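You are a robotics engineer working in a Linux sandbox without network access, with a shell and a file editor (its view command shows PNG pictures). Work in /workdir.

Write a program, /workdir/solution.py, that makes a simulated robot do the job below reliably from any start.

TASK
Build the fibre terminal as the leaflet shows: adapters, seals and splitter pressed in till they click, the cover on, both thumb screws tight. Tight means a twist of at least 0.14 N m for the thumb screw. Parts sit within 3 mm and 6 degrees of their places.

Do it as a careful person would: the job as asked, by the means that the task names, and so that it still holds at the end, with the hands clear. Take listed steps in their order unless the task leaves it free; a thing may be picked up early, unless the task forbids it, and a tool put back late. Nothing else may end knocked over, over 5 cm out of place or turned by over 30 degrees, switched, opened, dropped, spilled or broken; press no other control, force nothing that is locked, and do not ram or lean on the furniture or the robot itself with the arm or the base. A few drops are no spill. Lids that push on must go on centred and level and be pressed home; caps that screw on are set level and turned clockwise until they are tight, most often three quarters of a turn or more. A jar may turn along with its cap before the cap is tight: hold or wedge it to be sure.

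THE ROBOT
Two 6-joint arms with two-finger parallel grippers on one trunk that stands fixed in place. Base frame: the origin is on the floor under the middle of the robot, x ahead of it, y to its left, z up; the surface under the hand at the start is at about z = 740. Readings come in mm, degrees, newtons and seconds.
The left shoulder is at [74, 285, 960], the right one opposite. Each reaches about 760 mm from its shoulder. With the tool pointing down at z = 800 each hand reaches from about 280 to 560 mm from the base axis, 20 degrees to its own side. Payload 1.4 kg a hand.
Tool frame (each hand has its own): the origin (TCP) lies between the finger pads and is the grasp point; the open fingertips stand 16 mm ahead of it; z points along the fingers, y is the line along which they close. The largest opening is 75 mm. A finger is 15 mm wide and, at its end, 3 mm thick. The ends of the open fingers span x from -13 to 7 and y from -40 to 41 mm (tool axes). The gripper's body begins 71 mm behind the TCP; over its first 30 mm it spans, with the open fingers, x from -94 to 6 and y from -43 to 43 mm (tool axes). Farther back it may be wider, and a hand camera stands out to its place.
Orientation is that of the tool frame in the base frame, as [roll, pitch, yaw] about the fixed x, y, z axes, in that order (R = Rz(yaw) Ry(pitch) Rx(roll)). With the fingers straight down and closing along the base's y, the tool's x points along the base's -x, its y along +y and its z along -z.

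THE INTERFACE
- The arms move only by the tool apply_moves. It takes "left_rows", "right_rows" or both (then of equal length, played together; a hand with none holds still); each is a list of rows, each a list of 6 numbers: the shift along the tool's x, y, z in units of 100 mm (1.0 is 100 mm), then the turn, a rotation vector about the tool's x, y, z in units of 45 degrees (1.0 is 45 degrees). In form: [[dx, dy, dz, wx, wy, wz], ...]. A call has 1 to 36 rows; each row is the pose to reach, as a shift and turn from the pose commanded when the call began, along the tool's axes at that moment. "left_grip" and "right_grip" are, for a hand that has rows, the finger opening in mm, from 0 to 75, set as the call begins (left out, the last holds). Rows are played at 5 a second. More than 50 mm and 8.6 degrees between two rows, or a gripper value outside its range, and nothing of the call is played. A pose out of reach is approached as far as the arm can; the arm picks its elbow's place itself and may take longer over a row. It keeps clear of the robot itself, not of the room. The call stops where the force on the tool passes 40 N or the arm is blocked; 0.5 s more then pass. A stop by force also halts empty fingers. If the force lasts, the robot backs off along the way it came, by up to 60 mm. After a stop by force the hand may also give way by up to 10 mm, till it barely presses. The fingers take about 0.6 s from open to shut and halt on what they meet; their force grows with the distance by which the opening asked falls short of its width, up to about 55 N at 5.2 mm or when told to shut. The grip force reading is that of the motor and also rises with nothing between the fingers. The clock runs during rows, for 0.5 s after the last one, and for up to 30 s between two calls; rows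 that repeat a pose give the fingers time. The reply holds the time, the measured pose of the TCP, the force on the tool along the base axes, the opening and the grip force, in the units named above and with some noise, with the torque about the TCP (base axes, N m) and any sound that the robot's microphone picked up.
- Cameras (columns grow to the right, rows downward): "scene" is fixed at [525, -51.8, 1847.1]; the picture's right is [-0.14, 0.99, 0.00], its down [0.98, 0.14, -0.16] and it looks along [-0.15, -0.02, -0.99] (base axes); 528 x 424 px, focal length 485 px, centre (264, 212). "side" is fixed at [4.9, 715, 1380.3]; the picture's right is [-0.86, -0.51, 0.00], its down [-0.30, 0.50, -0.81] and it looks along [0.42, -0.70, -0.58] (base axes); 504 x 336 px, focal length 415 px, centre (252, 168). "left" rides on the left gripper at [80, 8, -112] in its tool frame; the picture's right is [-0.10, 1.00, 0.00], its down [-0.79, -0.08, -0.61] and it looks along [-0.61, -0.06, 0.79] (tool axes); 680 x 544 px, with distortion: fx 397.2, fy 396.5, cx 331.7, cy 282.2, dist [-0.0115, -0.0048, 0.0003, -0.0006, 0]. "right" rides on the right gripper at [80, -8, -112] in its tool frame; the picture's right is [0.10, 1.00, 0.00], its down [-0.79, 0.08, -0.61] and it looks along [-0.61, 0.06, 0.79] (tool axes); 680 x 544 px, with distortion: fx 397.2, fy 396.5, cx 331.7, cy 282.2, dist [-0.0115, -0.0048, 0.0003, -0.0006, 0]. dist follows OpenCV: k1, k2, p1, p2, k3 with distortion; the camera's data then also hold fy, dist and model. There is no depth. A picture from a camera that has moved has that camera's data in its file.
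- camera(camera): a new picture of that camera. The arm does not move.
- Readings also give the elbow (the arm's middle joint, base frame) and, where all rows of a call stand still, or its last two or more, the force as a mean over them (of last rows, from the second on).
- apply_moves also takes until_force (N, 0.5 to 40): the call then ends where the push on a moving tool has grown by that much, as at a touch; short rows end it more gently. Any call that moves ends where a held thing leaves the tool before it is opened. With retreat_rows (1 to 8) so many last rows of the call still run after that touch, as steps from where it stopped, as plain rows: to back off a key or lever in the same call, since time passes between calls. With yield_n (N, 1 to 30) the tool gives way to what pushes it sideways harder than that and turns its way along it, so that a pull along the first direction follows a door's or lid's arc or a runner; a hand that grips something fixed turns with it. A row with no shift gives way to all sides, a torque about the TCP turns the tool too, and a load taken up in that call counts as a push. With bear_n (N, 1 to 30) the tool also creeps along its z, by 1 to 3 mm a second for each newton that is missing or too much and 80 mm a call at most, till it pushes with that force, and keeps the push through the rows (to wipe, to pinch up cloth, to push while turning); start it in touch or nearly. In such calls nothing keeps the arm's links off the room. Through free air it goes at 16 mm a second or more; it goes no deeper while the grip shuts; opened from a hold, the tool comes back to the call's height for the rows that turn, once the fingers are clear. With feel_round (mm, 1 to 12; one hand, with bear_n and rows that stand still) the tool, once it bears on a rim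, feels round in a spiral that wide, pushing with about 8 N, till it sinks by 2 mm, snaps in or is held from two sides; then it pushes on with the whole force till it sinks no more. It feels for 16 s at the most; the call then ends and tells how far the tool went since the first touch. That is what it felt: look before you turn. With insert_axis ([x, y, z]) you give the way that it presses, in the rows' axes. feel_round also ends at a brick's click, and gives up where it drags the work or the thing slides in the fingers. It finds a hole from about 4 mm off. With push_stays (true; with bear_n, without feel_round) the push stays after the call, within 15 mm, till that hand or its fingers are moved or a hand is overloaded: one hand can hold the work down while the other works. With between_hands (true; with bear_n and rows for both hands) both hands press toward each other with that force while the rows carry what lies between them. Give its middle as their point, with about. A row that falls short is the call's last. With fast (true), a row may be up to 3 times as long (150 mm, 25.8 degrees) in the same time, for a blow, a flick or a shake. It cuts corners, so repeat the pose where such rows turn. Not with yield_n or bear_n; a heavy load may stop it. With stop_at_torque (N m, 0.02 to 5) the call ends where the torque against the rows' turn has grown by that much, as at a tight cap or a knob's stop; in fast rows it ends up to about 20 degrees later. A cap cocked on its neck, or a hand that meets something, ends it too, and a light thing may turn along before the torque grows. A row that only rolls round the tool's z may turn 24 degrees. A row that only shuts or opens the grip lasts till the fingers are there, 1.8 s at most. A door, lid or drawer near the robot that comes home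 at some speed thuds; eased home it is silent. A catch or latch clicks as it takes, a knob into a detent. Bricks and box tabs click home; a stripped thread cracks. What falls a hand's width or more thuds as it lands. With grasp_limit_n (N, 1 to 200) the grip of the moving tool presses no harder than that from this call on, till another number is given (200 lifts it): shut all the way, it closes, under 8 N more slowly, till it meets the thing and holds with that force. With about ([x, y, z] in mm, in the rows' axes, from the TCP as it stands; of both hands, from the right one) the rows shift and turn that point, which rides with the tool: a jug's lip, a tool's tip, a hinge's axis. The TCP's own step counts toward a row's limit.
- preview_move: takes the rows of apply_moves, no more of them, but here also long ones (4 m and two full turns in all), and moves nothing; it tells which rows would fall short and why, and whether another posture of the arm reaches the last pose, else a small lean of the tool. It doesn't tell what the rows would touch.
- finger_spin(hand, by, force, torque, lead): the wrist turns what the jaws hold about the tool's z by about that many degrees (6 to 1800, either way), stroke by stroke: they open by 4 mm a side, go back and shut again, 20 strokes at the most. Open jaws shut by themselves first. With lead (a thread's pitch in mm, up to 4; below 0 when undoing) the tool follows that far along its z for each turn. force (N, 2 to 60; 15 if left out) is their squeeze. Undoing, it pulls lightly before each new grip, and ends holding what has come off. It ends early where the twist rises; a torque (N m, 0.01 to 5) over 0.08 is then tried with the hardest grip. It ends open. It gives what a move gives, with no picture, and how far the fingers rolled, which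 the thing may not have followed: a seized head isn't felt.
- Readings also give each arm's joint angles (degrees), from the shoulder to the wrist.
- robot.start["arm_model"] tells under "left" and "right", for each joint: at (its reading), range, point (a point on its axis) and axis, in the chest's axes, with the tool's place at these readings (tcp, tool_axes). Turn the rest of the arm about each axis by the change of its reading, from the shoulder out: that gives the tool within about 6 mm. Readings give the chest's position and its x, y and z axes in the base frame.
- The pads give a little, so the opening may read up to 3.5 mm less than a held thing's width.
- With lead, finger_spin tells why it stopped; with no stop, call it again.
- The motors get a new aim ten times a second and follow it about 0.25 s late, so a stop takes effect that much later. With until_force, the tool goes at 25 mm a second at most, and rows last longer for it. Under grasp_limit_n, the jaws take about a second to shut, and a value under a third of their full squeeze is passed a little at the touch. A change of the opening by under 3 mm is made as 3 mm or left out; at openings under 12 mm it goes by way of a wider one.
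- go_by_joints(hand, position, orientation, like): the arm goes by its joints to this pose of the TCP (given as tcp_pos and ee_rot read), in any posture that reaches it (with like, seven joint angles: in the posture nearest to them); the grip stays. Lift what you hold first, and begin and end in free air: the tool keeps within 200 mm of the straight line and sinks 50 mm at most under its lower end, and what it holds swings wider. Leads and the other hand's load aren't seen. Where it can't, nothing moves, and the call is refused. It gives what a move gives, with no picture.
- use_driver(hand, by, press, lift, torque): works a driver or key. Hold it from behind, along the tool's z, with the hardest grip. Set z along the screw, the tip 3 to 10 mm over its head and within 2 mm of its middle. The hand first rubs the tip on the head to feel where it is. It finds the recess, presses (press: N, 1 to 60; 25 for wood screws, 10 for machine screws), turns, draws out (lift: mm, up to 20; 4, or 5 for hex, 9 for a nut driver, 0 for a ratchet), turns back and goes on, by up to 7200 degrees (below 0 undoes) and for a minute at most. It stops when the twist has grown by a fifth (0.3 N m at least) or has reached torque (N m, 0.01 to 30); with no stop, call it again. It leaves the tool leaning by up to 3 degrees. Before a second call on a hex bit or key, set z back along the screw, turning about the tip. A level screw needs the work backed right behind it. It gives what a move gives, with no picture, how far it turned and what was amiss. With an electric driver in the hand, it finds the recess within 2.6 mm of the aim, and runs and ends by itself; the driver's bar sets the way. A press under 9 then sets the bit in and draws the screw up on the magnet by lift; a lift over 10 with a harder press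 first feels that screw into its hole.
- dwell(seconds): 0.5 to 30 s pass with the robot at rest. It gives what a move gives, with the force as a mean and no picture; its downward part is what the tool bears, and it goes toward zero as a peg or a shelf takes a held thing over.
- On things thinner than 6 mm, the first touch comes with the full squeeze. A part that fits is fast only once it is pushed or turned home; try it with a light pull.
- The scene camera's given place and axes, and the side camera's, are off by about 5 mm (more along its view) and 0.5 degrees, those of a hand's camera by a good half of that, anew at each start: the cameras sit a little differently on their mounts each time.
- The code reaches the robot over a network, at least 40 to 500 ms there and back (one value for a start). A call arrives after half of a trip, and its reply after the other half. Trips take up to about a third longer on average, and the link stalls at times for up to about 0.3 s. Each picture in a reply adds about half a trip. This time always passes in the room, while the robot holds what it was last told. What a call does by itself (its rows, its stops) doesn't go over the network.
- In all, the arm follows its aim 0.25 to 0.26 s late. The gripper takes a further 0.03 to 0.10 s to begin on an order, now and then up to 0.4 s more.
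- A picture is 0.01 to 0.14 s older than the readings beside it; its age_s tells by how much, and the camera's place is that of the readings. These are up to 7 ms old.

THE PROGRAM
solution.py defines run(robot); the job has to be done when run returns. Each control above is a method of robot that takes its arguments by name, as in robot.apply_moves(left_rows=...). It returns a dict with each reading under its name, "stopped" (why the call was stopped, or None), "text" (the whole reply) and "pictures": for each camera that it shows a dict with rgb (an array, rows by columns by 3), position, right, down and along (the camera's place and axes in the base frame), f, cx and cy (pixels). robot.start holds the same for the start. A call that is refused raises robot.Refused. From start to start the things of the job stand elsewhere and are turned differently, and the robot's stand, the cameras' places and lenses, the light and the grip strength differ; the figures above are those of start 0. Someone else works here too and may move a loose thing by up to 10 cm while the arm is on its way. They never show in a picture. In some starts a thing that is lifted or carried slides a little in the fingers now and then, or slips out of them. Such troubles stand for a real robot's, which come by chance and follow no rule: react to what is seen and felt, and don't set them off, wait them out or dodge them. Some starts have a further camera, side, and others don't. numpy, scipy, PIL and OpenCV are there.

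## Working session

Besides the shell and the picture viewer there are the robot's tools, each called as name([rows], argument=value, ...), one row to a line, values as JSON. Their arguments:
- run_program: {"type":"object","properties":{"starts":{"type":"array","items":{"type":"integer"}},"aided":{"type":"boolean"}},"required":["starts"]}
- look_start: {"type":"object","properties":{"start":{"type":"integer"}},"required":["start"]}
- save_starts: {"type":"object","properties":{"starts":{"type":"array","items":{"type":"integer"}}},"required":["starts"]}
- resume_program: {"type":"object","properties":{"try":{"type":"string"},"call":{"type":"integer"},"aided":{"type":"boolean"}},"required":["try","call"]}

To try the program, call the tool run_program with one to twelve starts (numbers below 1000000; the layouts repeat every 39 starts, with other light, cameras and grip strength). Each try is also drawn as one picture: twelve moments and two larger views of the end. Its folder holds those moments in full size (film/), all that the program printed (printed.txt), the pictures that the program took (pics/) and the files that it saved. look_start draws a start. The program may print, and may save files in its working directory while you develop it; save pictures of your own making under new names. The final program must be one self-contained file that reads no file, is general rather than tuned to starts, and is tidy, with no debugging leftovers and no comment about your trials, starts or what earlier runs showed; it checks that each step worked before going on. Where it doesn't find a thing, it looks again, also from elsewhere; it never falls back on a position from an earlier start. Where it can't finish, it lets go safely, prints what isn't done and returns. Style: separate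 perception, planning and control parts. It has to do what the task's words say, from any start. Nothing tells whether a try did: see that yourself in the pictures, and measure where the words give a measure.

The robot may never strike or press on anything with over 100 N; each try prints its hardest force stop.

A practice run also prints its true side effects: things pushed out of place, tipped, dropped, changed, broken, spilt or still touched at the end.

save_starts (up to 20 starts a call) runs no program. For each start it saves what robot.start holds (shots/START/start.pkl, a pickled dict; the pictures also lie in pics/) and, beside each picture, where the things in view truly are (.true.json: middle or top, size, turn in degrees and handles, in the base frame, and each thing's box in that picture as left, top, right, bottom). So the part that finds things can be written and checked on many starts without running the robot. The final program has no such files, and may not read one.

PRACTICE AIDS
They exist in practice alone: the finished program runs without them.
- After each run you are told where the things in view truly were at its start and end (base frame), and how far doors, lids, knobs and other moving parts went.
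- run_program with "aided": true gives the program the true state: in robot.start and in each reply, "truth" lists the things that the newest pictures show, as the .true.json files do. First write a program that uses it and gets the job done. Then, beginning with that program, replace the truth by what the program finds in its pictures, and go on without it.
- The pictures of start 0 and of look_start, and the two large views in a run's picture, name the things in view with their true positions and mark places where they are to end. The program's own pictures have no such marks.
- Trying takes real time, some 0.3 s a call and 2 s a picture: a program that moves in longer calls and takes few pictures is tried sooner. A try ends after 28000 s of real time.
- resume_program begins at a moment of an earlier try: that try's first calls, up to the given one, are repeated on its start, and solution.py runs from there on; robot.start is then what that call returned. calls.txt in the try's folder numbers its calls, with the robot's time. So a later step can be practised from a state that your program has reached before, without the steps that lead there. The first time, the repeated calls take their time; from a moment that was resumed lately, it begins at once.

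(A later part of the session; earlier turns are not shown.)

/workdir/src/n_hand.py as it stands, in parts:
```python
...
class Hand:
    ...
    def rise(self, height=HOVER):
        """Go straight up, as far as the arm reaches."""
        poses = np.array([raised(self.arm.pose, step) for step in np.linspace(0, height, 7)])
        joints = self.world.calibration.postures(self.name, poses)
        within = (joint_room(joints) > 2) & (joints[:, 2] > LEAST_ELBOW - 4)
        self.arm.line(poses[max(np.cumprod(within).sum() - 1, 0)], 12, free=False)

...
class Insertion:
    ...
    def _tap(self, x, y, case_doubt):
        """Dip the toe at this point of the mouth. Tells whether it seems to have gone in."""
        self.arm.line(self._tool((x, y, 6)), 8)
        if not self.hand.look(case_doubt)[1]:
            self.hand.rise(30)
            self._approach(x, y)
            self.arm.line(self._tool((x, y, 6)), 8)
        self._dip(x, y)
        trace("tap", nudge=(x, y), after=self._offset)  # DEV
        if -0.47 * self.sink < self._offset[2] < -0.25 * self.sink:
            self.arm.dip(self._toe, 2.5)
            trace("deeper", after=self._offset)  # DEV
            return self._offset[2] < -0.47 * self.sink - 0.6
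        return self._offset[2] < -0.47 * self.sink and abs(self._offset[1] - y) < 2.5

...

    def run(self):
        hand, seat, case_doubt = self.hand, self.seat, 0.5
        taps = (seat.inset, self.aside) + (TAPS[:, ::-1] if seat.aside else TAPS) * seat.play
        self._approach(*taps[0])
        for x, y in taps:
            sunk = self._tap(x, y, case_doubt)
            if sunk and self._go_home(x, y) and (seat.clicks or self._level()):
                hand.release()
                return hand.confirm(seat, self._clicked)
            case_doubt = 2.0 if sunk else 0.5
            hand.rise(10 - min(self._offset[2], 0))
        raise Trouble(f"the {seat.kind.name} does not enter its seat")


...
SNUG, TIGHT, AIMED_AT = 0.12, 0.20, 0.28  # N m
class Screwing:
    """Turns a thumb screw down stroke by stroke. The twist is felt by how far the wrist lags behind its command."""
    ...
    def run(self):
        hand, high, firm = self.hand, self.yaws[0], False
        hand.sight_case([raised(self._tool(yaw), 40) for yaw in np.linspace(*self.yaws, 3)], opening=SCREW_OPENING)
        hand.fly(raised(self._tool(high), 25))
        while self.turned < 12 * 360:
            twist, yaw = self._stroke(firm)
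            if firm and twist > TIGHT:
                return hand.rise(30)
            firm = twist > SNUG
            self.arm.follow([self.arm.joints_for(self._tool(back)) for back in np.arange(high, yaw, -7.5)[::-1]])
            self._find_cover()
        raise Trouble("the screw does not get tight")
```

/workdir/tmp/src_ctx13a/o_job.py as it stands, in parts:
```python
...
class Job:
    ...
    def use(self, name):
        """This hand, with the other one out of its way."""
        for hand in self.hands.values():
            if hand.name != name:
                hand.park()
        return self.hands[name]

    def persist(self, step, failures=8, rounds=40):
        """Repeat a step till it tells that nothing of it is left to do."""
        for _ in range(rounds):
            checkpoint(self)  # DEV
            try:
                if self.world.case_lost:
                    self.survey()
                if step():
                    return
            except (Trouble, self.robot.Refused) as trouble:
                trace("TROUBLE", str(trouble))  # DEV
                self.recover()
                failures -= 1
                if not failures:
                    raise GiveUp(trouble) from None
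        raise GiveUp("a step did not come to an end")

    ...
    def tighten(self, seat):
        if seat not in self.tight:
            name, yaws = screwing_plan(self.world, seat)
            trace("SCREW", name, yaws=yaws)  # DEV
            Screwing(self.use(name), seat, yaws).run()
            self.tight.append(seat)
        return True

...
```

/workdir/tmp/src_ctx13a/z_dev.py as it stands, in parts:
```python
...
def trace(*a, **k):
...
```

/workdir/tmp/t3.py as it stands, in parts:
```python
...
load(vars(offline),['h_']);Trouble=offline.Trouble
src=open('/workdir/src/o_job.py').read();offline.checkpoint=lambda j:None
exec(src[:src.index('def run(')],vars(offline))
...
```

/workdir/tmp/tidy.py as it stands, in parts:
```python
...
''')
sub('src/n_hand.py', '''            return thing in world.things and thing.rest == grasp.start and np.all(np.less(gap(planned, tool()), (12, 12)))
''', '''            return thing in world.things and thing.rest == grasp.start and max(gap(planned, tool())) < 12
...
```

```bash
cd /workdir && cp solution.py tmp/solution_044.py && cat > tmp/tidy3.py <<'EOF'
def sub(path, old, new):
    t = open(path).read()
    assert t.count(old) == 1, (path, old, t.count(old))
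    open(path, 'w').write(t.replace(old, new))
sub('src/o_job.py', '''                trace("TROUBLE", str(trouble))  # DEV
''', '''                trace("TROUBLE", str(trouble))  # DEV
                print(f"Recovering: {trouble}.")
''')
sub('src/o_job.py', '''            Screwing(self.use(name), seat, yaws).run()
            self.tight.append(seat)
''', '''            twist = Screwing(self.use(name), seat, yaws).run()
            self.tight.append(seat)
            print(f"A thumb screw is tight, at about {twist:.2f} N m.")
''')
sub('src/n_hand.py', '''    def run(self):
        hand, high, firm = self.hand, self.yaws[0], False
''', '''    def run(self):
        """Returns the twist that the screw was left with."""
        hand, high, firm = self.hand, self.yaws[0], False
''')
sub('src/n_hand.py', '''                return hand.rise(30)
            firm = twist > SNUG
''', '''                hand.rise(30)
                return twist
            firm = twist > SNUG
''')
EOF
python tmp/tidy3.py && python build.py final && awk 'length>120 {print FNR": "$0}' solution.py; diff tmp/solution_044.py solution.py; grep -n "raise Trouble" solution.py | cut -c1-150; cat src/h_arm.py
```

```text
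final 2840 lines
2592a2593
>         """Returns the twist that the screw was left with."""
2599c2600,2601
<                 return hand.rise(30)
---
>                 hand.rise(30)
>                 return twist
2638a2641
>                 print(f"Recovering: {trouble}.")
2798c2801
<             Screwing(self.use(name), seat, yaws).run()
---
>             twist = Screwing(self.use(name), seat, yaws).run()
2799a2803
>             print(f"A thumb screw is tight, at about {twist:.2f} N m.")
1155:                raise Trouble(f"the {self.hand} arm stopped short: {reply['stopped'] or 'out of reach'}")
1994:        raise Trouble("no hand can turn the screw")
2014:        raise Trouble(f"no hand can press on the {seat.kind.name}")
2232:            raise Trouble("the case is not where it was")
2264:            raise Trouble(f"the fingers did not close on the {thing.kind.name} as they should")
2295:            raise Trouble(f"the place for the {load.kind.name} is taken")
2302:            raise Trouble(f"something lies where the {load.kind.name} is to go")
2336:                    raise Trouble("the case has been moved")
2339:        raise Trouble("the case is not where it was")
2371:            raise Trouble(f"the {seat.kind.name} does not show in its seat")
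2376:            raise Trouble(f"the {seat.kind.name} does not go home")
2411:            raise Trouble(f"the {self.seat.kind.name} has turned between the fingers")
2509:        raise Trouble(f"the {seat.kind.name} does not enter its seat")
2571:            raise Trouble("the fingers did not close on the screw's head")
2590:        raise Trouble("the cover is not where it was")
2605:        raise Trouble("the screw does not get tight")
2698:            raise Trouble("the case is not where it was")
2770:                raise Trouble("there is no way to move the case")
2783:                raise Trouble(f"the {kind.name} does not go home")
2794:            raise Trouble(f"there is no way to bring the {kind.name} to its seat")
# =============================================================================
# Control: one arm
# =============================================================================

TRAIL = np.array([0.16, 0.38, 0.25, 0.16, 0.2, 0.18]) + BACKLASH  # degrees by which a moving joint stops short


class Trouble(Exception):
    """A step did not go as planned."""


class Arm:
    """Moves one arm between true poses, and keeps track of what it was last told."""

    def __init__(self, robot, hand, calibration):
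        self.robot, self.hand, self.calibration = robot, hand, calibration
        self.read, self.slack, self.droop, self.clicks = None, np.zeros(6), np.zeros(6), 0
        self.note(robot.start)
        self.command = self.read

    def note(self, reply):
        axes = Rotation.from_euler("xyz", reply[f"{self.hand}_ee_rot"], degrees=True).as_matrix()
        read = backward(self.hand, frame(axes, reply[f"{self.hand}_tcp_pos"]))
        if self.read is not None:
            self.slack = np.clip(self.slack + read - self.read, -BACKLASH, BACKLASH)
        self.read, self.width = read, reply[f"{self.hand}_grip_width"]
        self.clicks += any(sound in str(reply.get("heard")) for sound in ("snap", "click"))
        self.reply = {key: value for key, value in reply.items() if key not in ("pictures", "truth", "text")}  # DEV

    @property
    def joints(self):
        return self.read - self.slack

    @property
    def pose(self):
        return self.calibration.tool(self.hand, self.joints)

    def joints_for(self, pose):
        return self.calibration.joints(self.hand, pose)

    def play(self, path, grip=None, **options):
        """Command these joint vectors one after the other."""
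        for first in range(0, len(path), 36):
            part, start = path[first:first + 36], inverse(forward(self.hand, self.command))
            rows = [to_twist(start @ forward(self.hand, joints)) / [100, 100, 100, 45, 45, 45] for joints in part]
            order = {f"{self.hand}_rows": np.array(rows).tolist(), **options}
            if grip is not None:
                order[f"{self.hand}_grip"] = float(np.clip(grip, 0, 75))
            reply = self.robot.apply_moves(**order)
            self.note(reply)
            if reply["stopped"] or any("out of reach" in key for key in reply):
                self.command = self.read
                raise Trouble(f"the {self.hand} arm stopped short: {reply['stopped'] or 'out of reach'}")
            self.command = part[-1]

    def come_to_rest(self):
        """Wait till the readings stand still: an arm goes on swaying for a moment after a move."""
        for _ in range(6):
            before = forward(self.hand, self.read)
            self.note(self.robot.dwell(seconds=0.5))
            trace("rest", moved=gap(before, forward(self.hand, self.read)))  # DEV
            if gap(before, forward(self.hand, self.read))[0] < 0.5:
                return

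    def steps(self, waypoints, stride=40.0, swing=8.0):
        """Joint vectors through these waypoints that keep to the size of a row."""
        path = [self.command]
        for goal in waypoints:
            start = path[-1]
            for count in itertools.count(1):
                leg = np.linspace(start, goal, count + 1)
                poses = [forward(self.hand, joints) for joints in leg]
                if all(np.all(np.less(gap(a, b), (stride, swing))) for a, b in zip(poses, poses[1:])):
                    break
            path.extend(leg[1:])
        return path[1:]

    def jump(self, joints):
        """Go by the joints to a posture. This also makes the robot's command known exactly."""
        pose = forward(self.hand, joints)
        self.note(self.robot.go_by_joints(
            hand=self.hand, position=pose[:3, 3].tolist(), like=np.insert(joints, 2, 0).tolist(),
            orientation=Rotation.from_matrix(pose[:3, :3]).as_euler("xyz", degrees=True).tolist()))
        self.command = joints

    def follow(self, goals, grip=None, free=True):
        """Lead the joints through these angles, allowing for their friction; a joint that is to stay is left alone."""
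        commands, command, expected = [], self.command, self.joints
        for goal in goals:
            moves = np.abs(goal - expected) > 0.04
            command = np.where(moves, goal + self.droop + TRAIL * np.sign(goal - expected), command)
            expected = np.where(moves, goal, expected)
            commands.append(command)
        moved = command != self.command
        self.play(self.steps(commands) + [command], grip)
        if free:
            self.droop += 0.4 * moved * np.clip(expected - self.joints, -0.5, 0.5)

    def line(self, pose, stride=30.0, grip=None, free=True):
        """Go straight to a true pose."""
        start = self.pose
        distance, angle = gap(start, pose)
        count = int(max(distance / stride, angle / 7)) + 1
        self.follow([self.joints_for(blend(start, pose, (k + 1) / count)) for k in range(count)], grip, free)

    def settle(self, pose, stride=10.0, tolerance=1.0):
        """Go straight to a true pose, and make up for what the joints fall short by."""
        self.line(pose, stride)
        for _ in range(3):
            if gap(self.pose, pose)[0] > tolerance:
                self.follow([self.joints_for(pose)])

    def aim(self, point, target, tolerance):
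        """Set the wrist so that a dip of the shoulder alone brings a point of the tool onto the target's origin.

        The tolerance holds along the target's x and y. Returns the miss that is left.
        """
        for attempt in itertools.count():
            slopes = target[:3, :3].T @ jacobian(self.hand, self.joints, point)[:3]
            offset = carry(inverse(target) @ self.pose, point)
            if offset[2] < 2 and attempt < 12:
                self.dip(point, offset[2] - 4.5)
                continue
            landing = np.eye(3)[:2] - np.outer(slopes[:2, 1] / slopes[2, 1], Z)
            miss, levers = landing @ offset, landing @ slopes[:, 3:5]
            if np.all(np.abs(miss) < tolerance) or attempt >= 12:
                return miss
            change = np.linalg.solve(levers, -miss)
            for joint in np.argsort(np.abs(change)):
                scaled = levers[:, 1 - joint] / tolerance
                alone = -scaled @ (miss / tolerance) / (scaled @ scaled)
                if np.all(np.abs(miss + alone * levers[:, 1 - joint]) < 0.7 * np.array(tolerance)):
                    change[joint], change[1 - joint] = 0, alone
                    break
            self.follow([self.joints + np.r_[0, 0, 0, change, 0]])

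    def dip(self, point, depth):
        """Lower a point of the tool by the shoulder alone: unlike a move of several joints, that keeps to its arc."""
        change = np.eye(6)[1] * -depth / jacobian(self.hand, self.joints, point)[2, 1]
        self.follow([self.joints + share * change for share in (0.33, 0.67, 1)], free=False)

    def press(self, poses, point, force):
        """Aim at these true poses in turn, and beyond them by as much as makes a point of the tool push down."""
        goals = []
        for joints in map(self.joints_for, poses):
            torque = -force * np.degrees(jacobian(self.hand, joints, point)[2]) / 1000
            goals.append(joints + self.droop + np.degrees(torque / JOINT_STIFFNESS))
        self.play(self.steps(goals, stride=6) + goals[-1:])

    def grip(self, opening, **options):
        self.play([self.command] * 5, opening, **options)
```

```bash
cd /workdir && sed -n 25,90p src/g_sight.py; grep -n "Trouble(" src/*.py | grep -v "raise Trouble" | cut -c1-160; grep -h "TROUBLE" runs/04[0-3]*/log.txt | cut -c1-200
```

```text
class HandView(View):
    """A picture from a hand, with the posture that it was taken in."""

    def __init__(self, picture, calibration, hand, joints, mount, opening):
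        super().__init__(picture)
        self.hand, self.joints, self.mount = hand, joints, mount
        self.tag = ""  # DEV
        self.pose = calibration.tool(hand, joints) @ mount
        for side, pair in itertools.product((-1, 1), zip(FINGER, FINGER[1:])):
            self.hide_on_tool([(x, side * (opening / 2 + out), z) for z, *ends, thickness in pair
                               for x in ends for out in (0, thickness)])
        self.hide_on_tool(corners((-94, -60, -100), (7, 60, -61)))
        self.hidden[470:] = 1

    def hide_on_tool(self, points):
        self.hide(carry(inverse(self.mount), points))

    def look_past(self, load):
        """Mask what a held thing hides, and bring back the contrast of what shows through it."""
        for piece in load.kind.opaque:
            self.hide_on_tool(carry(load.pose, piece))
        behind = np.zeros_like(self.hidden)
        self.hide(carry(inverse(self.mount), load.points), 0, behind)
        veiled = behind > self.hidden
        if veiled.any():
            self.smooth[veiled] = np.maximum(3 * self.smooth[veiled] - 2 * np.median(self.smooth[veiled], 0), 0)


class Load:
    """A thing between the fingers: its pose in the tool frame, its former spot, and the tool's pose over that spot."""

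    def __init__(self, kind, grasp, pose, origin, take):
        self.kind, self.grasp, self.pose, self.measured = kind, grasp, pose, False
        self.origin, self.take = origin, take

    @property
    def points(self):
        return carry(self.pose, self.kind.points)

    @property
    def crooked(self):
        """Whether it has turned between the fingers by more than the hand should make up for."""
        return gap(self.pose, self.grasp.held)[1] > 16

    def _refit(self, view, doubt):
        """The pose that the picture shows and its quality, given the deviations along the tool's axes."""
        middle = carry(self.pose, (0, 0, self.kind.rests[0].height))
        cov = spread(doubt, inverse(self.pose) @ shift(*middle))
        fit = search(view, self.kind.shape, [inverse(view.mount) @ self.pose], cov, 4 + 4 * doubt[0])
        return view.mount @ fit.pose, fit.quality

    def track(self, view):
        """Measure the pose at the first look. Later it is changed only where another one fits clearly better."""
        if not self.measured:
            self.pose, self.measured = self._refit(view, (1.5, 0.4, 0.5, 0.5, 2, 0.5))[0], True
        known = inverse(view.mount) @ self.pose
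        unmoved = refine(view, self.kind.shape, known, known, spread([0.01] * 6), (1.5,)).quality
        seen, quality = self._refit(view, (2.5, 0.5, 2.0, 0.7, 5, 0.7))
        if quality > max(unmoved + 0.15, 0.45):
            self.pose = seen
        elif unmoved < 0.45:
            seen, quality = self._refit(view, (8, 0.5, 8, 0.7, 5, 0.7))
            self.pose = seen if quality > 0.6 else self.pose
        trace("held", self.kind.name, view.tag, q=quality, unmoved=unmoved, off=pose_error(self.pose, self.grasp.held), seen=pose_error(seen, self.grasp.held))  # DEV
src/h_arm.py:8:class Trouble(Exception):
120 TROUBLE the left arm stopped short: out of reach
614 TROUBLE the left arm stopped short: stopped in row 5 (left hand): the held thing left the tool; the commanded pose is now the measured one
263 TROUBLE something lies where the seal is to go
49 TROUBLE the case is not where it was
256 TROUBLE the right arm stopped short: stopped in row 17 (right hand): the arm was blocked (hand on something outside); the commanded pose is now the measured one
258 TROUBLE in recovery the right arm stopped short: stopped in row 3 (right hand): the force on the tool passed its limit at 40 N (the readings are from after the stop); the commanded pose is now the
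260 TROUBLE in recovery the right arm stopped short: stopped in row 4 (right hand): the force on the tool passed its limit at 40 N (the readings are from after the stop); the commanded pose is now the
262 TROUBLE in recovery the right arm stopped short: stopped in row 4 (right hand): the force on the tool passed its limit at 40 N (the readings are from after the stop); the commanded pose is now the
296 TROUBLE a adapter is not to be found
367 TROUBLE a adapter is not to be found
438 TROUBLE a adapter is not to be found
509 TROUBLE a adapter is not to be found
580 TROUBLE a adapter is not to be found
651 TROUBLE a adapter is not to be found
722 TROUBLE a adapter is not to be found
793 TROUBLE a adapter is not to be found
208 TROUBLE the left arm stopped short: stopped in row 5 (left hand): the held thing left the tool; the commanded pose is now the measured one
272 TROUBLE something lies where the case is to go
274 TROUBLE in recovery there is no room to set the case down
276 TROUBLE in recovery there is no room to set the case down
278 TROUBLE in recovery there is no room to set the case down
787 TROUBLE the right arm stopped short: stopped in row 4 (right hand): the held thing left the tool; the commanded pose is now the measured one
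987 TROUBLE the right arm stopped short: stopped in row 5 (right hand): the held thing left the tool; the commanded pose is now the measured one
612 TROUBLE the seal does not enter its seat
979 TROUBLE the left arm stopped short: stopped in row 1 (left hand): the force on the tool passed its limit at 40 N (the readings are from after the stop); the commanded pose is now the measured one
1178 TROUBLE the right arm stopped short: stopped in row 2 (right hand): the force on the tool passed its limit at 40 N (the readings are from after the stop); the commanded pose is now the measured o
1179 TROUBLE in recovery the right arm stopped short: stopped in row 1 (right hand): the force on the tool passed its limit at 40 N (the readings are from after the stop); the commanded pose is now th
1221 TROUBLE the fingers did not close on the screw's head
1332 TROUBLE the fingers did not close on the screw's head
842 TROUBLE the right arm stopped short: stopped in row 6 (right hand): the held thing left the tool; the commanded pose is now the measured one
189 TROUBLE the left arm stopped short: stopped in row 5 (left hand): the held thing left the tool; the commanded pose is now the measured one
```

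run_program(starts=[129,130,131,132,133,134])

```text
start 129: the program ran to its end; ended at 2305 s after 1273 calls; force stops 0; side effects: none; picture: runs/045_start129/film.png
truly, at the start (base frame, mm): terminal case middle [425.0, 37.0, 758.0], turned -95.0 degrees; slack spool middle [566.0, -94.0, 749.0], turned 178.0 degrees; desiccant capsule middle [453.0, -148.0, 749.0], turned -147.0 degrees; splice deck middle [301.0, 242.0, 746.0], turned -90.0 degrees; terminal cover middle [476.0, 303.0, 757.0], turned 0.0 degrees; flanged adapter middle [492.0, -355.0, 745.0], turned 98.0 degrees; flanged adapter middle [252.0, -175.0, 745.0], turned -89.0 degrees; flanged adapter middle [300.0, -251.0, 745.0], turned 66.0 degrees; flanged adapter middle [355.0, -128.0, 745.0], turned -98.0 degrees; cable seal middle [340.0, -341.0, 746.0], turned -86.0 degrees; cable seal middle [371.0, -197.0, 746.0], turned -87.0 degrees; splitter cassette middle [423.0, -367.0, 748.0], turned 165.0 degrees; thumb screw middle [279.0, 102.0, 750.0], turned -55.0 degrees; thumb screw middle [240.0, 222.0, 750.0], turned -20.0 degrees; screw holder middle [280.0, 10.0, 749.0], turned -90.0 degrees
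truly, at the end (base frame, mm): terminal case middle [421.0, 34.0, 758.0], turned -96.0 degrees; slack spool middle [410.0, 59.0, 753.0], turned -171.0 degrees; desiccant capsule middle [404.0, 2.0, 753.0], turned -16.0 degrees; splice deck middle [422.0, 34.0, 769.0], turned -96.0 degrees; terminal cover middle [422.0, 33.0, 787.0], turned -96.0 degrees; flanged adapter middle [351.0, -13.0, 772.0], turned 84.0 degrees; flanged adapter middle [363.0, 94.0, 772.0], turned -96.0 degrees; flanged adapter middle [359.0, 59.0, 772.0], turned 84.0 degrees; flanged adapter middle [355.0, 23.0, 772.0], turned -96.0 degrees; cable seal middle [483.0, -34.0, 768.0], turned 84.0 degrees; cable seal middle [496.0, 86.0, 768.0], turned -96.0 degrees; splitter cassette middle [457.0, 30.0, 752.0], turned -96.0 degrees; thumb screw middle [429.0, 101.0, 783.0], turned -45.0 degrees; thumb screw middle [414.0, -34.0, 783.0], turned 179.0 degrees
Recovering: something lies where the seal is to go.
Recovering: the left arm stopped short: stopped in row 5 (left hand): the held thing left the tool; the commanded pose is now the measured one.
Recovering: something lies where the screw is to go.
A thumb screw is tight, at about 0.30 N m.
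A thumb screw is tight, at about 0.28 N m.
The terminal is built.

start 130: the program ran to its end; ended at 1900 s after 1275 calls; force stops 0; side effects: none; picture: runs/045_start130/film.png
truly, at the start (base frame, mm): terminal case middle [494.0, -93.0, 758.0], turned 143.0 degrees; slack spool middle [415.0, -315.0, 749.0], turned -93.0 degrees; desiccant capsule middle [301.0, -359.0, 749.0], turned -103.0 degrees; splice deck middle [336.0, 184.0, 746.0], turned 85.0 degrees; terminal cover middle [516.0, 282.0, 757.0], turned -36.0 degrees; flanged adapter middle [506.0, -416.0, 745.0], turned 110.0 degrees; flanged adapter middle [325.0, -120.0, 745.0], turned -153.0 degrees; flanged adapter middle [333.0, -300.0, 745.0], turned 126.0 degrees; flanged adapter middle [466.0, -241.0, 745.0], turned 51.0 degrees; cable seal middle [336.0, -445.0, 746.0], turned 164.0 degrees; cable seal middle [616.0, -330.0, 746.0], turned 168.0 degrees; splitter cassette middle [695.0, -379.0, 748.0], turned -119.0 degrees; thumb screw middle [362.0, 61.0, 750.0], turned -27.0 degrees; thumb screw middle [433.0, 68.0, 750.0], turned 24.0 degrees; screw holder middle [330.0, -40.0, 749.0], turned -90.0 degrees
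truly, at the end (base frame, mm): terminal case middle [455.0, -113.0, 758.0], turned 107.0 degrees; slack spool middle [476.0, -132.0, 753.0], turned -32.0 degrees; desiccant capsule middle [458.0, -77.0, 753.0], turned 12.0 degrees; splice deck middle [455.0, -113.0, 769.0], turned 107.0 degrees; terminal cover middle [455.0, -114.0, 787.0], turned -72.0 degrees; flanged adapter middle [512.0, -77.0, 772.0], turned -73.0 degrees; flanged adapter middle [533.0, -145.0, 772.0], turned 107.0 degrees; flanged adapter middle [523.0, -111.0, 772.0], turned 107.0 degrees; flanged adapter middle [501.0, -42.0, 772.0], turned 107.0 degrees; cable seal middle [408.0, -191.0, 768.0], turned -73.0 degrees; cable seal middle [372.0, -76.0, 768.0], turned 107.0 degrees; splitter cassette middle [421.0, -124.0, 752.0], turned 107.0 degrees; thumb screw middle [476.0, -178.0, 783.0], turned 160.0 degrees; thumb screw middle [435.0, -48.0, 783.0], turned 34.0 degrees
A thumb screw is tight, at about 0.31 N m.
A thumb screw is tight, at about 0.29 N m.
The terminal is built.

start 131: the program ran to its end; ended at 1755 s after 1099 calls; force stops 0; side effects: none; picture: runs/045_start131/film.png
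truly, at the start (base frame, mm): terminal case middle [448.0, -94.0, 758.0], turned -90.0 degrees; slack spool middle [311.0, -305.0, 749.0], turned 93.0 degrees; desiccant capsule middle [417.0, -360.0, 749.0], turned 127.0 degrees; splice deck middle [322.0, 117.0, 746.0], turned 99.0 degrees; terminal cover middle [477.0, 144.0, 757.0], turned -4.0 degrees; flanged adapter middle [561.0, -203.0, 745.0], turned -124.0 degrees; flanged adapter middle [493.0, -322.0, 745.0], turned -128.0 degrees; flanged adapter middle [505.0, -226.0, 745.0], turned -82.0 degrees; flanged adapter middle [636.0, -418.0, 745.0], turned -66.0 degrees; cable seal middle [387.0, -489.0, 746.0], turned -10.0 degrees; cable seal middle [324.0, -352.0, 746.0], turned 179.0 degrees; splitter cassette middle [393.0, -249.0, 748.0], turned 168.0 degrees; thumb screw middle [566.0, -20.0, 750.0], turned -87.0 degrees; thumb screw middle [240.0, -214.0, 750.0], turned 145.0 degrees; screw holder middle [280.0, -90.0, 749.0], turned -90.0 degrees
truly, at the end (base frame, mm): terminal case middle [402.0, -96.0, 758.0], turned -92.0 degrees; slack spool middle [388.0, -72.0, 753.0], turned 137.0 degrees; desiccant capsule middle [386.0, -130.0, 753.0], turned 49.0 degrees; splice deck middle [401.0, -97.0, 769.0], turned 88.0 degrees; terminal cover middle [402.0, -96.0, 787.0], turned -92.0 degrees; flanged adapter middle [336.0, -112.0, 772.0], turned -92.0 degrees; flanged adapter middle [339.0, -40.0, 772.0], turned -92.0 degrees; flanged adapter middle [337.0, -76.0, 772.0], turned -92.0 degrees; flanged adapter middle [335.0, -148.0, 772.0], turned 88.0 degrees; cable seal middle [472.0, -39.0, 768.0], turned 88.0 degrees; cable seal middle [468.0, -159.0, 768.0], turned -92.0 degrees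; splitter cassette middle [438.0, -98.0, 752.0], turned -92.0 degrees; thumb screw middle [399.0, -164.0, 783.0], turned 149.0 degrees; thumb screw middle [404.0, -28.0, 783.0], turned 18.0 degrees; screw holder middle [280.0, -90.0, 749.0], turned -90.0 degrees
A thumb screw is tight, at about 0.35 N m.
A thumb screw is tight, at about 0.31 N m.
The terminal is built.

start 132: the program ran to its end; ended at 2006 s after 1309 calls; force stops 0; side effects: none; picture: runs/045_start132/film.png
truly, at the start (base frame, mm): terminal case middle [585.0, 38.0, 758.0], turned 97.0 degrees; slack spool middle [681.0, -414.0, 749.0], turned 19.0 degrees; desiccant capsule middle [585.0, -235.0, 749.0], turned 72.0 degrees; splice deck middle [453.0, 257.0, 746.0], turned 49.0 degrees; terminal cover middle [649.0, 278.0, 757.0], turned -77.0 degrees; flanged adapter middle [516.0, -295.0, 745.0], turned -39.0 degrees; flanged adapter middle [505.0, -186.0, 745.0], turned -92.0 degrees; flanged adapter middle [573.0, -127.0, 745.0], turned -62.0 degrees; flanged adapter middle [457.0, -378.0, 745.0], turned -142.0 degrees; cable seal middle [477.0, -139.0, 746.0], turned -33.0 degrees; cable seal middle [658.0, -97.0, 746.0], turned 30.0 degrees; splitter cassette middle [592.0, -413.0, 748.0], turned -85.0 degrees; thumb screw middle [448.0, 32.0, 750.0], turned -54.0 degrees; thumb screw middle [412.0, 83.0, 750.0], turned 144.0 degrees; screw holder middle [430.0, -40.0, 749.0], turned -90.0 degrees
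truly, at the end (base frame, mm): terminal case middle [475.0, -321.0, 758.0], turned 91.0 degrees; slack spool middle [490.0, -345.0, 753.0], turned 151.0 degrees; desiccant capsule middle [489.0, -287.0, 753.0], turned 162.0 degrees; splice deck middle [475.0, -320.0, 769.0], turned 91.0 degrees; terminal cover middle [475.0, -321.0, 787.0], turned 91.0 degrees; flanged adapter middle [540.0, -266.0, 772.0], turned -89.0 degrees; flanged adapter middle [540.0, -302.0, 772.0], turned -89.0 degrees; flanged adapter middle [541.0, -374.0, 772.0], turned 91.0 degrees; flanged adapter middle [541.0, -338.0, 772.0], turned -89.0 degrees; cable seal middle [408.0, -382.0, 768.0], turned -89.0 degrees; cable seal middle [406.0, -262.0, 768.0], turned -89.0 degrees; splitter cassette middle [439.0, -322.0, 752.0], turned 91.0 degrees; thumb screw middle [476.0, -389.0, 783.0], turned 124.0 degrees; thumb screw middle [474.0, -253.0, 783.0], turned -17.0 degrees
A thumb screw is tight, at about 0.28 N m.
A thumb screw is tight, at about 0.34 N m.
The terminal is built.

start 133: the program ran to its end; ended at 2063 s after 1180 calls; force stops 0; side effects: none; picture: runs/045_start133/film.png
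truly, at the start (base frame, mm): terminal case middle [530.0, -39.0, 758.0], turned -73.0 degrees; slack spool middle [608.0, -263.0, 749.0], turned 150.0 degrees; desiccant capsule middle [298.0, -84.0, 749.0], turned -82.0 degrees; splice deck middle [319.0, 276.0, 746.0], turned 91.0 degrees; terminal cover middle [505.0, 343.0, 757.0], turned 164.0 degrees; flanged adapter middle [533.0, -372.0, 745.0], turned 142.0 degrees; flanged adapter middle [444.0, -292.0, 745.0], turned 150.0 degrees; flanged adapter middle [373.0, -147.0, 745.0], turned 116.0 degrees; flanged adapter middle [291.0, -276.0, 745.0], turned 22.0 degrees; cable seal middle [494.0, 153.0, 746.0], turned 50.0 degrees; cable seal middle [323.0, -350.0, 746.0], turned -76.0 degrees; splitter cassette middle [385.0, -344.0, 748.0], turned -2.0 degrees; thumb screw middle [578.0, 208.0, 750.0], turned 152.0 degrees; thumb screw middle [382.0, -244.0, 750.0], turned 159.0 degrees; screw holder middle [330.0, 10.0, 749.0], turned -90.0 degrees
truly, at the end (base frame, mm): terminal case middle [433.0, -126.0, 758.0], turned -28.0 degrees; slack spool middle [405.0, -127.0, 753.0], turned 137.0 degrees; desiccant capsule middle [456.0, -155.0, 753.0], turned -126.0 degrees; splice deck middle [432.0, -125.0, 769.0], turned -29.0 degrees; terminal cover middle [433.0, -126.0, 787.0], turned 152.0 degrees; flanged adapter middle [449.0, -209.0, 772.0], turned 151.0 degrees; flanged adapter middle [354.0, -157.0, 772.0], turned 151.0 degrees; flanged adapter middle [386.0, -175.0, 772.0], turned -29.0 degrees; flanged adapter middle [417.0, -192.0, 772.0], turned -29.0 degrees; cable seal middle [518.0, -95.0, 768.0], turned -29.0 degrees; cable seal middle [413.0, -37.0, 768.0], turned 151.0 degrees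; splitter cassette middle [450.0, -94.0, 752.0], turned -28.0 degrees; thumb screw middle [373.0, -94.0, 783.0], turned -51.0 degrees; thumb screw middle [492.0, -159.0, 783.0], turned 153.0 degrees
A thumb screw is tight, at about 0.35 N m.
A thumb screw is tight, at about 0.31 N m.
The terminal is built.

start 134: the program ran to its end; ended at 1864 s after 1093 calls; force stops 0; side effects: none; picture: runs/045_start134/film.png
truly, at the start (base frame, mm): terminal case middle [490.0, -40.0, 758.0], turned -90.0 degrees; slack spool middle [564.0, -210.0, 749.0], turned -119.0 degrees; desiccant capsule middle [334.0, -206.0, 749.0], turned -107.0 degrees; splice deck middle [382.0, 184.0, 746.0], turned 99.0 degrees; terminal cover middle [531.0, 217.0, 757.0], turned -95.0 degrees; flanged adapter middle [299.0, -346.0, 745.0], turned 90.0 degrees; flanged adapter middle [520.0, -297.0, 745.0], turned 4.0 degrees; flanged adapter middle [487.0, -202.0, 745.0], turned -57.0 degrees; flanged adapter middle [424.0, -194.0, 745.0], turned -31.0 degrees; cable seal middle [620.0, 66.0, 746.0], turned -140.0 degrees; cable seal middle [593.0, -289.0, 746.0], turned -144.0 degrees; splitter cassette middle [444.0, -334.0, 748.0], turned -63.0 degrees; thumb screw middle [599.0, -60.0, 750.0], turned 16.0 degrees; thumb screw middle [460.0, -250.0, 750.0], turned -78.0 degrees; screw holder middle [330.0, -40.0, 749.0], turned -90.0 degrees
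truly, at the end (base frame, mm): terminal case middle [439.0, -19.0, 758.0], turned -78.0 degrees; slack spool middle [420.0, 2.0, 753.0], turned 178.0 degrees; desiccant capsule middle [432.0, -55.0, 753.0], turned -170.0 degrees; splice deck middle [439.0, -19.0, 769.0], turned 102.0 degrees; terminal cover middle [439.0, -19.0, 787.0], turned 102.0 degrees; flanged adapter middle [379.0, -50.0, 772.0], turned -78.0 degrees; flanged adapter middle [386.0, -85.0, 772.0], turned 102.0 degrees; flanged adapter middle [372.0, -15.0, 772.0], turned 102.0 degrees; flanged adapter middle [364.0, 20.0, 772.0], turned 102.0 degrees; cable seal middle [518.0, -64.0, 768.0], turned -78.0 degrees; cable seal middle [493.0, 54.0, 768.0], turned 102.0 degrees; splitter cassette middle [474.0, -12.0, 752.0], turned -78.0 degrees; thumb screw middle [425.0, 47.0, 783.0], turned 38.0 degrees; thumb screw middle [453.0, -86.0, 783.0], turned 166.0 degrees
A thumb screw is tight, at about 0.30 N m.
A thumb screw is tight, at about 0.30 N m.
The terminal is built.
```

```bash
cd /workdir && md5sum solution.py runs/045_start129/solution.py
```

```text
d1511071983417120b72f989d8caa49f  solution.py
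d1511071983417120b72f989d8caa49f  runs/045_start129/solution.py
```

View /workdir/runs/045_start129/film.png

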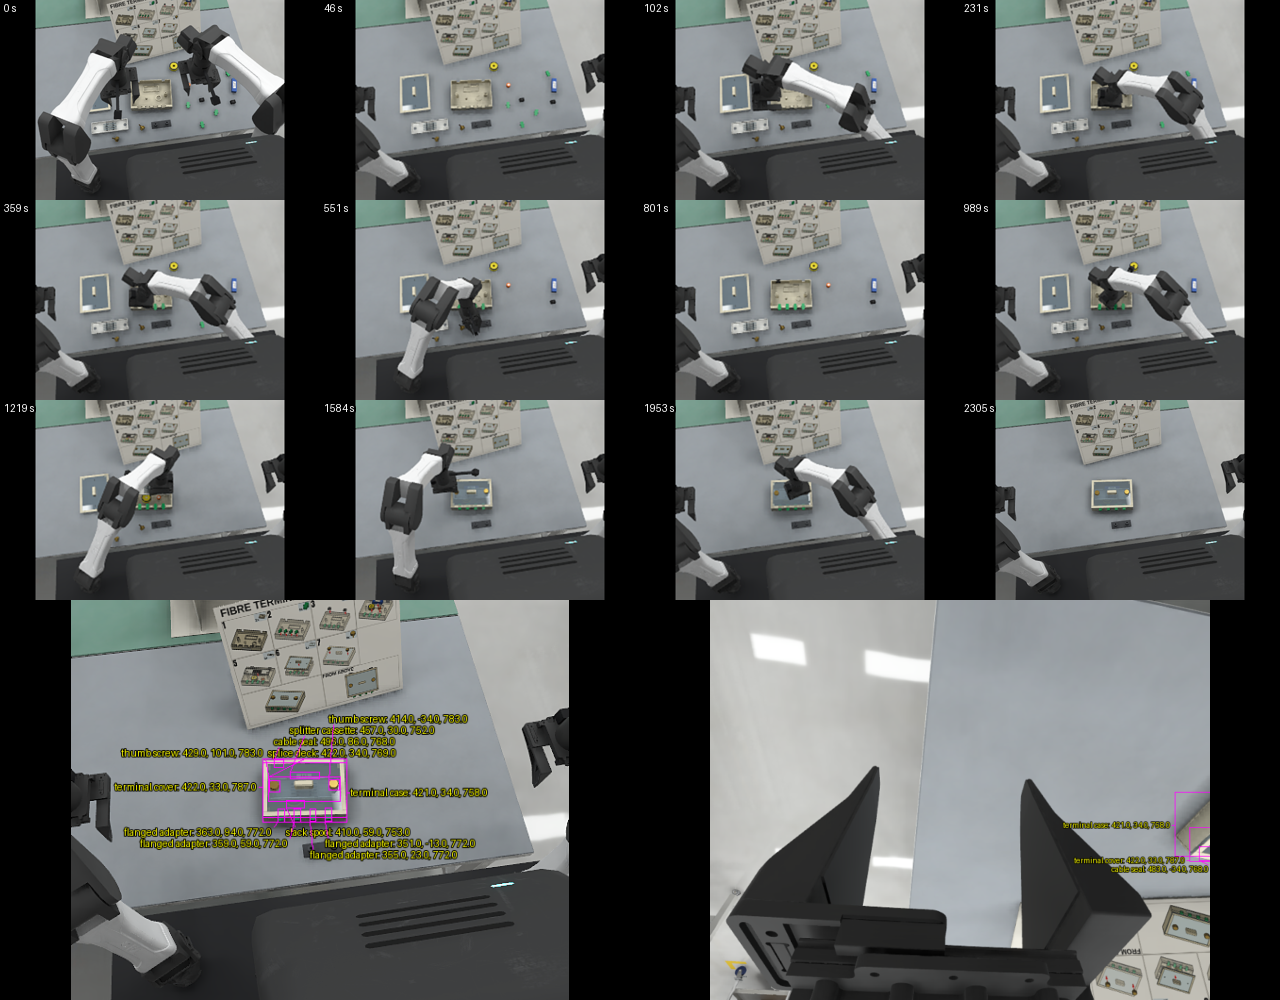

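run_program(starts=[136,137,138,139,140,141])

```text
start 136: the program ran to its end; ended at 1847 s after 1157 calls; force stops 0; side effects: none; picture: runs/046_start136/film.png
truly, at the start (base frame, mm): terminal case middle [477.0, 53.0, 758.0], turned -174.0 degrees; slack spool middle [374.0, -473.0, 749.0], turned 153.0 degrees; desiccant capsule middle [458.0, -348.0, 749.0], turned -45.0 degrees; splice deck middle [310.0, 321.0, 746.0], turned -69.0 degrees; terminal cover middle [540.0, 281.0, 757.0], turned 10.0 degrees; flanged adapter middle [419.0, -92.0, 745.0], turned 107.0 degrees; flanged adapter middle [279.0, -148.0, 745.0], turned 75.0 degrees; flanged adapter middle [280.0, -264.0, 745.0], turned -97.0 degrees; flanged adapter middle [470.0, -201.0, 745.0], turned -96.0 degrees; cable seal middle [338.0, -151.0, 746.0], turned -34.0 degrees; cable seal middle [516.0, -318.0, 746.0], turned 111.0 degrees; splitter cassette middle [354.0, -349.0, 748.0], turned -69.0 degrees; thumb screw middle [538.0, -175.0, 750.0], turned -120.0 degrees; thumb screw middle [418.0, -256.0, 750.0], turned -132.0 degrees; screw holder middle [280.0, -40.0, 749.0], turned -90.0 degrees; leaflet middle [709.0, -44.0, 873.0], turned -91.0 degrees
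truly, at the end (base frame, mm): terminal case middle [402.0, -23.0, 758.0], turned -105.0 degrees; slack spool middle [395.0, 3.0, 753.0], turned 93.0 degrees; desiccant capsule middle [380.0, -53.0, 753.0], turned -1.0 degrees; splice deck middle [402.0, -23.0, 769.0], turned 75.0 degrees; terminal cover middle [403.0, -23.0, 787.0], turned -105.0 degrees; flanged adapter middle [326.0, -58.0, 772.0], turned 75.0 degrees; flanged adapter middle [345.0, 11.0, 772.0], turned 75.0 degrees; flanged adapter middle [354.0, 46.0, 772.0], turned -105.0 degrees; flanged adapter middle [335.0, -24.0, 772.0], turned -105.0 degrees; cable seal middle [453.0, -99.0, 768.0], turned -105.0 degrees; cable seal middle [484.0, 17.0, 768.0], turned 74.0 degrees; splitter cassette middle [437.0, -33.0, 752.0], turned 75.0 degrees; thumb screw middle [384.0, -89.0, 783.0], turned 177.0 degrees; thumb screw middle [420.0, 42.0, 783.0], turned 36.0 degrees; blue test plug middle [337.0, 682.0, 745.0], turned -180.0 degrees; orange test plug middle [409.0, 682.0, 745.0], turned -180.0 degrees
Recovering: the left arm stopped short: stopped in row 6 (left hand): the held thing left the tool; the commanded pose is now the measured one.
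A thumb screw is tight, at about 0.28 N m.
A thumb screw is tight, at about 0.32 N m.
The terminal is built.

start 137: the program ran to its end; ended at 1865 s after 1064 calls; force stops 0; side effects: none; picture: runs/046_start137/film.png
truly, at the start (base frame, mm): terminal case middle [504.0, 46.0, 758.0], turned -179.0 degrees; slack spool middle [539.0, -227.0, 749.0], turned 169.0 degrees; desiccant capsule middle [350.0, -248.0, 749.0], turned 88.0 degrees; splice deck middle [316.0, 367.0, 746.0], turned 89.0 degrees; terminal cover middle [471.0, 324.0, 757.0], turned -62.0 degrees; flanged adapter middle [541.0, -324.0, 745.0], turned 100.0 degrees; flanged adapter middle [484.0, -294.0, 745.0], turned 47.0 degrees; flanged adapter middle [487.0, -354.0, 745.0], turned -58.0 degrees; flanged adapter middle [306.0, -330.0, 745.0], turned 42.0 degrees; cable seal middle [416.0, 165.0, 746.0], turned 150.0 degrees; cable seal middle [663.0, -151.0, 746.0], turned -72.0 degrees; splitter cassette middle [528.0, -102.0, 748.0], turned -53.0 degrees; thumb screw middle [304.0, -72.0, 750.0], turned -91.0 degrees; thumb screw middle [330.0, -138.0, 750.0], turned -92.0 degrees; screw holder middle [330.0, 60.0, 749.0], turned -90.0 degrees; leaflet middle [736.0, 132.0, 873.0], turned -92.0 degrees
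truly, at the end (base frame, mm): terminal case middle [357.0, -110.0, 758.0], turned -91.0 degrees; slack spool middle [343.0, -86.0, 753.0], turned 108.0 degrees; desiccant capsule middle [342.0, -144.0, 753.0], turned 12.0 degrees; splice deck middle [356.0, -110.0, 769.0], turned -91.0 degrees; terminal cover middle [357.0, -110.0, 787.0], turned -91.0 degrees; flanged adapter middle [292.0, -127.0, 772.0], turned 89.0 degrees; flanged adapter middle [293.0, -55.0, 772.0], turned 89.0 degrees; flanged adapter middle [292.0, -91.0, 772.0], turned 89.0 degrees; flanged adapter middle [291.0, -163.0, 772.0], turned 89.0 degrees; cable seal middle [424.0, -171.0, 768.0], turned -91.0 degrees; cable seal middle [426.0, -51.0, 768.0], turned -91.0 degrees; splitter cassette middle [393.0, -111.0, 752.0], turned -91.0 degrees; thumb screw middle [358.0, -42.0, 783.0], turned -43.0 degrees; thumb screw middle [355.0, -178.0, 783.0], turned 153.0 degrees; red test plug middle [315.0, 782.0, 745.0], turned -180.0 degrees; blue test plug middle [387.0, 782.0, 745.0], turned -180.0 degrees
A thumb screw is tight, at about 0.29 N m.
A thumb screw is tight, at about 0.30 N m.
The terminal is built.

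start 138: the program ran to its end; ended at 2342 s after 1565 calls; force stops 0; side effects: none; picture: runs/046_start138/film.png
truly, at the start (base frame, mm): terminal case middle [527.0, -114.0, 758.0], turned 82.0 degrees; slack spool middle [539.0, -387.0, 749.0], turned -4.0 degrees; desiccant capsule middle [652.0, -365.0, 749.0], turned -152.0 degrees; splice deck middle [346.0, 231.0, 746.0], turned -102.0 degrees; terminal cover middle [524.0, 177.0, 757.0], turned 12.0 degrees; flanged adapter middle [539.0, -324.0, 745.0], turned -78.0 degrees; flanged adapter middle [550.0, -447.0, 745.0], turned 109.0 degrees; flanged adapter middle [392.0, -468.0, 745.0], turned -167.0 degrees; flanged adapter middle [602.0, -269.0, 745.0], turned 81.0 degrees; cable seal middle [403.0, -292.0, 746.0], turned 64.0 degrees; cable seal middle [298.0, -323.0, 746.0], turned 135.0 degrees; splitter cassette middle [356.0, -368.0, 748.0], turned -103.0 degrees; thumb screw middle [412.0, -210.0, 750.0], turned 109.0 degrees; thumb screw middle [340.0, -225.0, 750.0], turned 54.0 degrees; screw holder middle [330.0, -40.0, 749.0], turned -90.0 degrees
truly, at the end (base frame, mm): terminal case middle [437.0, -60.0, 758.0], turned 90.0 degrees; slack spool middle [451.0, -84.0, 753.0], turned 26.0 degrees; desiccant capsule middle [451.0, -26.0, 753.0], turned -81.0 degrees; splice deck middle [437.0, -60.0, 769.0], turned 90.0 degrees; terminal cover middle [438.0, -60.0, 787.0], turned -90.0 degrees; flanged adapter middle [502.0, -114.0, 772.0], turned -90.0 degrees; flanged adapter middle [502.0, -78.0, 772.0], turned -90.0 degrees; flanged adapter middle [502.0, -6.0, 772.0], turned 91.0 degrees; flanged adapter middle [502.0, -42.0, 772.0], turned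 90.0 degrees; cable seal middle [368.0, -1.0, 768.0], turned -89.0 degrees; cable seal middle [369.0, -121.0, 768.0], turned -90.0 degrees; splitter cassette middle [401.0, -60.0, 752.0], turned -89.0 degrees; thumb screw middle [437.0, -128.0, 783.0], turned 153.0 degrees; thumb screw middle [437.0, 8.0, 783.0], turned 36.0 degrees
A thumb screw is tight, at about 0.29 N m.
A thumb screw is tight, at about 0.32 N m.
The terminal is built.

start 139: the program ran to its end; ended at 1901 s after 1121 calls; force stops 0; side effects: none; picture: runs/046_start139/film.png
truly, at the start (base frame, mm): terminal case middle [497.0, -57.0, 758.0], turned -93.0 degrees; slack spool middle [578.0, -241.0, 749.0], turned -2.0 degrees; desiccant capsule middle [295.0, -289.0, 749.0], turned 145.0 degrees; splice deck middle [354.0, 255.0, 746.0], turned -100.0 degrees; terminal cover middle [525.0, 246.0, 757.0], turned -72.0 degrees; flanged adapter middle [533.0, -405.0, 745.0], turned 2.0 degrees; flanged adapter middle [378.0, -11.0, 745.0], turned 163.0 degrees; flanged adapter middle [459.0, -215.0, 745.0], turned 82.0 degrees; flanged adapter middle [441.0, -370.0, 745.0], turned -157.0 degrees; cable seal middle [318.0, -145.0, 746.0], turned 3.0 degrees; cable seal middle [403.0, -230.0, 746.0], turned 176.0 degrees; splitter cassette middle [390.0, -296.0, 748.0], turned 21.0 degrees; thumb screw middle [364.0, -125.0, 750.0], turned -65.0 degrees; thumb screw middle [617.0, -350.0, 750.0], turned -49.0 degrees; screw holder middle [330.0, -40.0, 749.0], turned -90.0 degrees
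truly, at the end (base frame, mm): terminal case middle [409.0, -299.0, 758.0], turned -104.0 degrees; slack spool middle [402.0, -272.0, 753.0], turned 178.0 degrees; desiccant capsule middle [388.0, -328.0, 753.0], turned 56.0 degrees; splice deck middle [409.0, -300.0, 769.0], turned -105.0 degrees; terminal cover middle [409.0, -299.0, 787.0], turned -104.0 degrees; flanged adapter middle [342.0, -301.0, 772.0], turned 75.0 degrees; flanged adapter middle [360.0, -231.0, 772.0], turned -104.0 degrees; flanged adapter middle [333.0, -335.0, 772.0], turned 76.0 degrees; flanged adapter middle [351.0, -266.0, 772.0], turned -105.0 degrees; cable seal middle [461.0, -374.0, 768.0], turned -104.0 degrees; cable seal middle [491.0, -258.0, 768.0], turned 76.0 degrees; splitter cassette middle [444.0, -308.0, 752.0], turned -104.0 degrees; thumb screw middle [393.0, -365.0, 783.0], turned 121.0 degrees; thumb screw middle [426.0, -233.0, 783.0], turned -9.0 degrees
Recovering: the fingers did not close on the seal as they should.
A thumb screw is tight, at about 0.29 N m.
A thumb screw is tight, at about 0.29 N m.
The terminal is built.

start 140: the program ran to its end; ended at 2463 s after 1469 calls; force stops 0; side effects: none; picture: runs/046_start140/film.png
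truly, at the start (base frame, mm): terminal case middle [572.0, 38.0, 758.0], turned -175.0 degrees; slack spool middle [515.0, -205.0, 749.0], turned -71.0 degrees; desiccant capsule middle [369.0, -396.0, 749.0], turned -28.0 degrees; splice deck middle [379.0, 242.0, 746.0], turned 71.0 degrees; terminal cover middle [527.0, 308.0, 757.0], turned -85.0 degrees; flanged adapter middle [652.0, -180.0, 745.0], turned -46.0 degrees; flanged adapter middle [405.0, -285.0, 745.0], turned -140.0 degrees; flanged adapter middle [419.0, -66.0, 745.0], turned -61.0 degrees; flanged adapter middle [332.0, -81.0, 745.0], turned -38.0 degrees; cable seal middle [380.0, 120.0, 746.0], turned -93.0 degrees; cable seal middle [582.0, -333.0, 746.0], turned -66.0 degrees; splitter cassette middle [618.0, -103.0, 748.0], turned -47.0 degrees; thumb screw middle [491.0, -108.0, 750.0], turned -22.0 degrees; thumb screw middle [402.0, -116.0, 750.0], turned 142.0 degrees; screw holder middle [380.0, 10.0, 749.0], turned -90.0 degrees
truly, at the end (base frame, mm): terminal case middle [428.0, -241.0, 758.0], turned -165.0 degrees; slack spool middle [447.0, -222.0, 753.0], turned 118.0 degrees; desiccant capsule middle [392.0, -236.0, 753.0], turned -43.0 degrees; splice deck middle [427.0, -242.0, 769.0], turned -165.0 degrees; terminal cover middle [428.0, -241.0, 787.0], turned 15.0 degrees; flanged adapter middle [359.0, -192.0, 772.0], turned -166.0 degrees; flanged adapter middle [394.0, -183.0, 772.0], turned -166.0 degrees; flanged adapter middle [429.0, -174.0, 772.0], turned -166.0 degrees; flanged adapter middle [464.0, -165.0, 772.0], turned -165.0 degrees; cable seal middle [503.0, -293.0, 768.0], turned 14.0 degrees; cable seal middle [387.0, -323.0, 768.0], turned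 -165.0 degrees; splitter cassette middle [437.0, -276.0, 752.0], turned -166.0 degrees; thumb screw middle [362.0, -258.0, 783.0], turned -176.0 degrees; thumb screw middle [494.0, -224.0, 783.0], turned -3.0 degrees
Recovering: the spool does not enter its seat.
Recovering: something lies where the splitter is to go.
A thumb screw is tight, at about 0.29 N m.
A thumb screw is tight, at about 0.30 N m.
The terminal is built.

start 141: the program ran to its end; ended at 2411 s after 1206 calls; force stops 0; side effects: none; picture: runs/046_start141/film.png
truly, at the start (base frame, mm): terminal case middle [505.0, -92.0, 758.0], turned -82.0 degrees; slack spool middle [513.0, -315.0, 749.0], turned -170.0 degrees; desiccant capsule middle [323.0, -240.0, 749.0], turned -85.0 degrees; splice deck middle [416.0, 184.0, 746.0], turned 102.0 degrees; terminal cover middle [575.0, 164.0, 757.0], turned -76.0 degrees; flanged adapter middle [652.0, -74.0, 745.0], turned -71.0 degrees; flanged adapter middle [405.0, -404.0, 745.0], turned -151.0 degrees; flanged adapter middle [344.0, -336.0, 745.0], turned 169.0 degrees; flanged adapter middle [417.0, -327.0, 745.0], turned -156.0 degrees; cable seal middle [551.0, -455.0, 746.0], turned 62.0 degrees; cable seal middle [472.0, -263.0, 746.0], turned -11.0 degrees; splitter cassette middle [746.0, -267.0, 748.0], turned -73.0 degrees; thumb screw middle [384.0, -248.0, 750.0], turned 46.0 degrees; thumb screw middle [317.0, -140.0, 750.0], turned 17.0 degrees; screw holder middle [380.0, -90.0, 749.0], turned -90.0 degrees
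truly, at the end (base frame, mm): terminal case middle [373.0, 75.0, 758.0], turned -90.0 degrees; slack spool middle [359.0, 99.0, 753.0], turned 115.0 degrees; desiccant capsule middle [359.0, 41.0, 753.0], turned -145.0 degrees; splice deck middle [373.0, 75.0, 769.0], turned 90.0 degrees; terminal cover middle [373.0, 74.0, 787.0], turned 90.0 degrees; flanged adapter middle [309.0, 129.0, 772.0], turned 90.0 degrees; flanged adapter middle [308.0, 93.0, 772.0], turned -90.0 degrees; flanged adapter middle [308.0, 57.0, 772.0], turned -90.0 degrees; flanged adapter middle [308.0, 21.0, 772.0], turned -90.0 degrees; cable seal middle [442.0, 135.0, 768.0], turned -90.0 degrees; cable seal middle [441.0, 15.0, 768.0], turned 90.0 degrees; splitter cassette middle [409.0, 75.0, 752.0], turned -90.0 degrees; thumb screw middle [373.0, 143.0, 783.0], turned -41.0 degrees; thumb screw middle [373.0, 7.0, 783.0], turned 165.0 degrees; screw holder middle [380.0, -90.0, 749.0], turned -90.0 degrees
A thumb screw is tight, at about 0.30 N m.
A thumb screw is tight, at about 0.31 N m.
The terminal is built.
```

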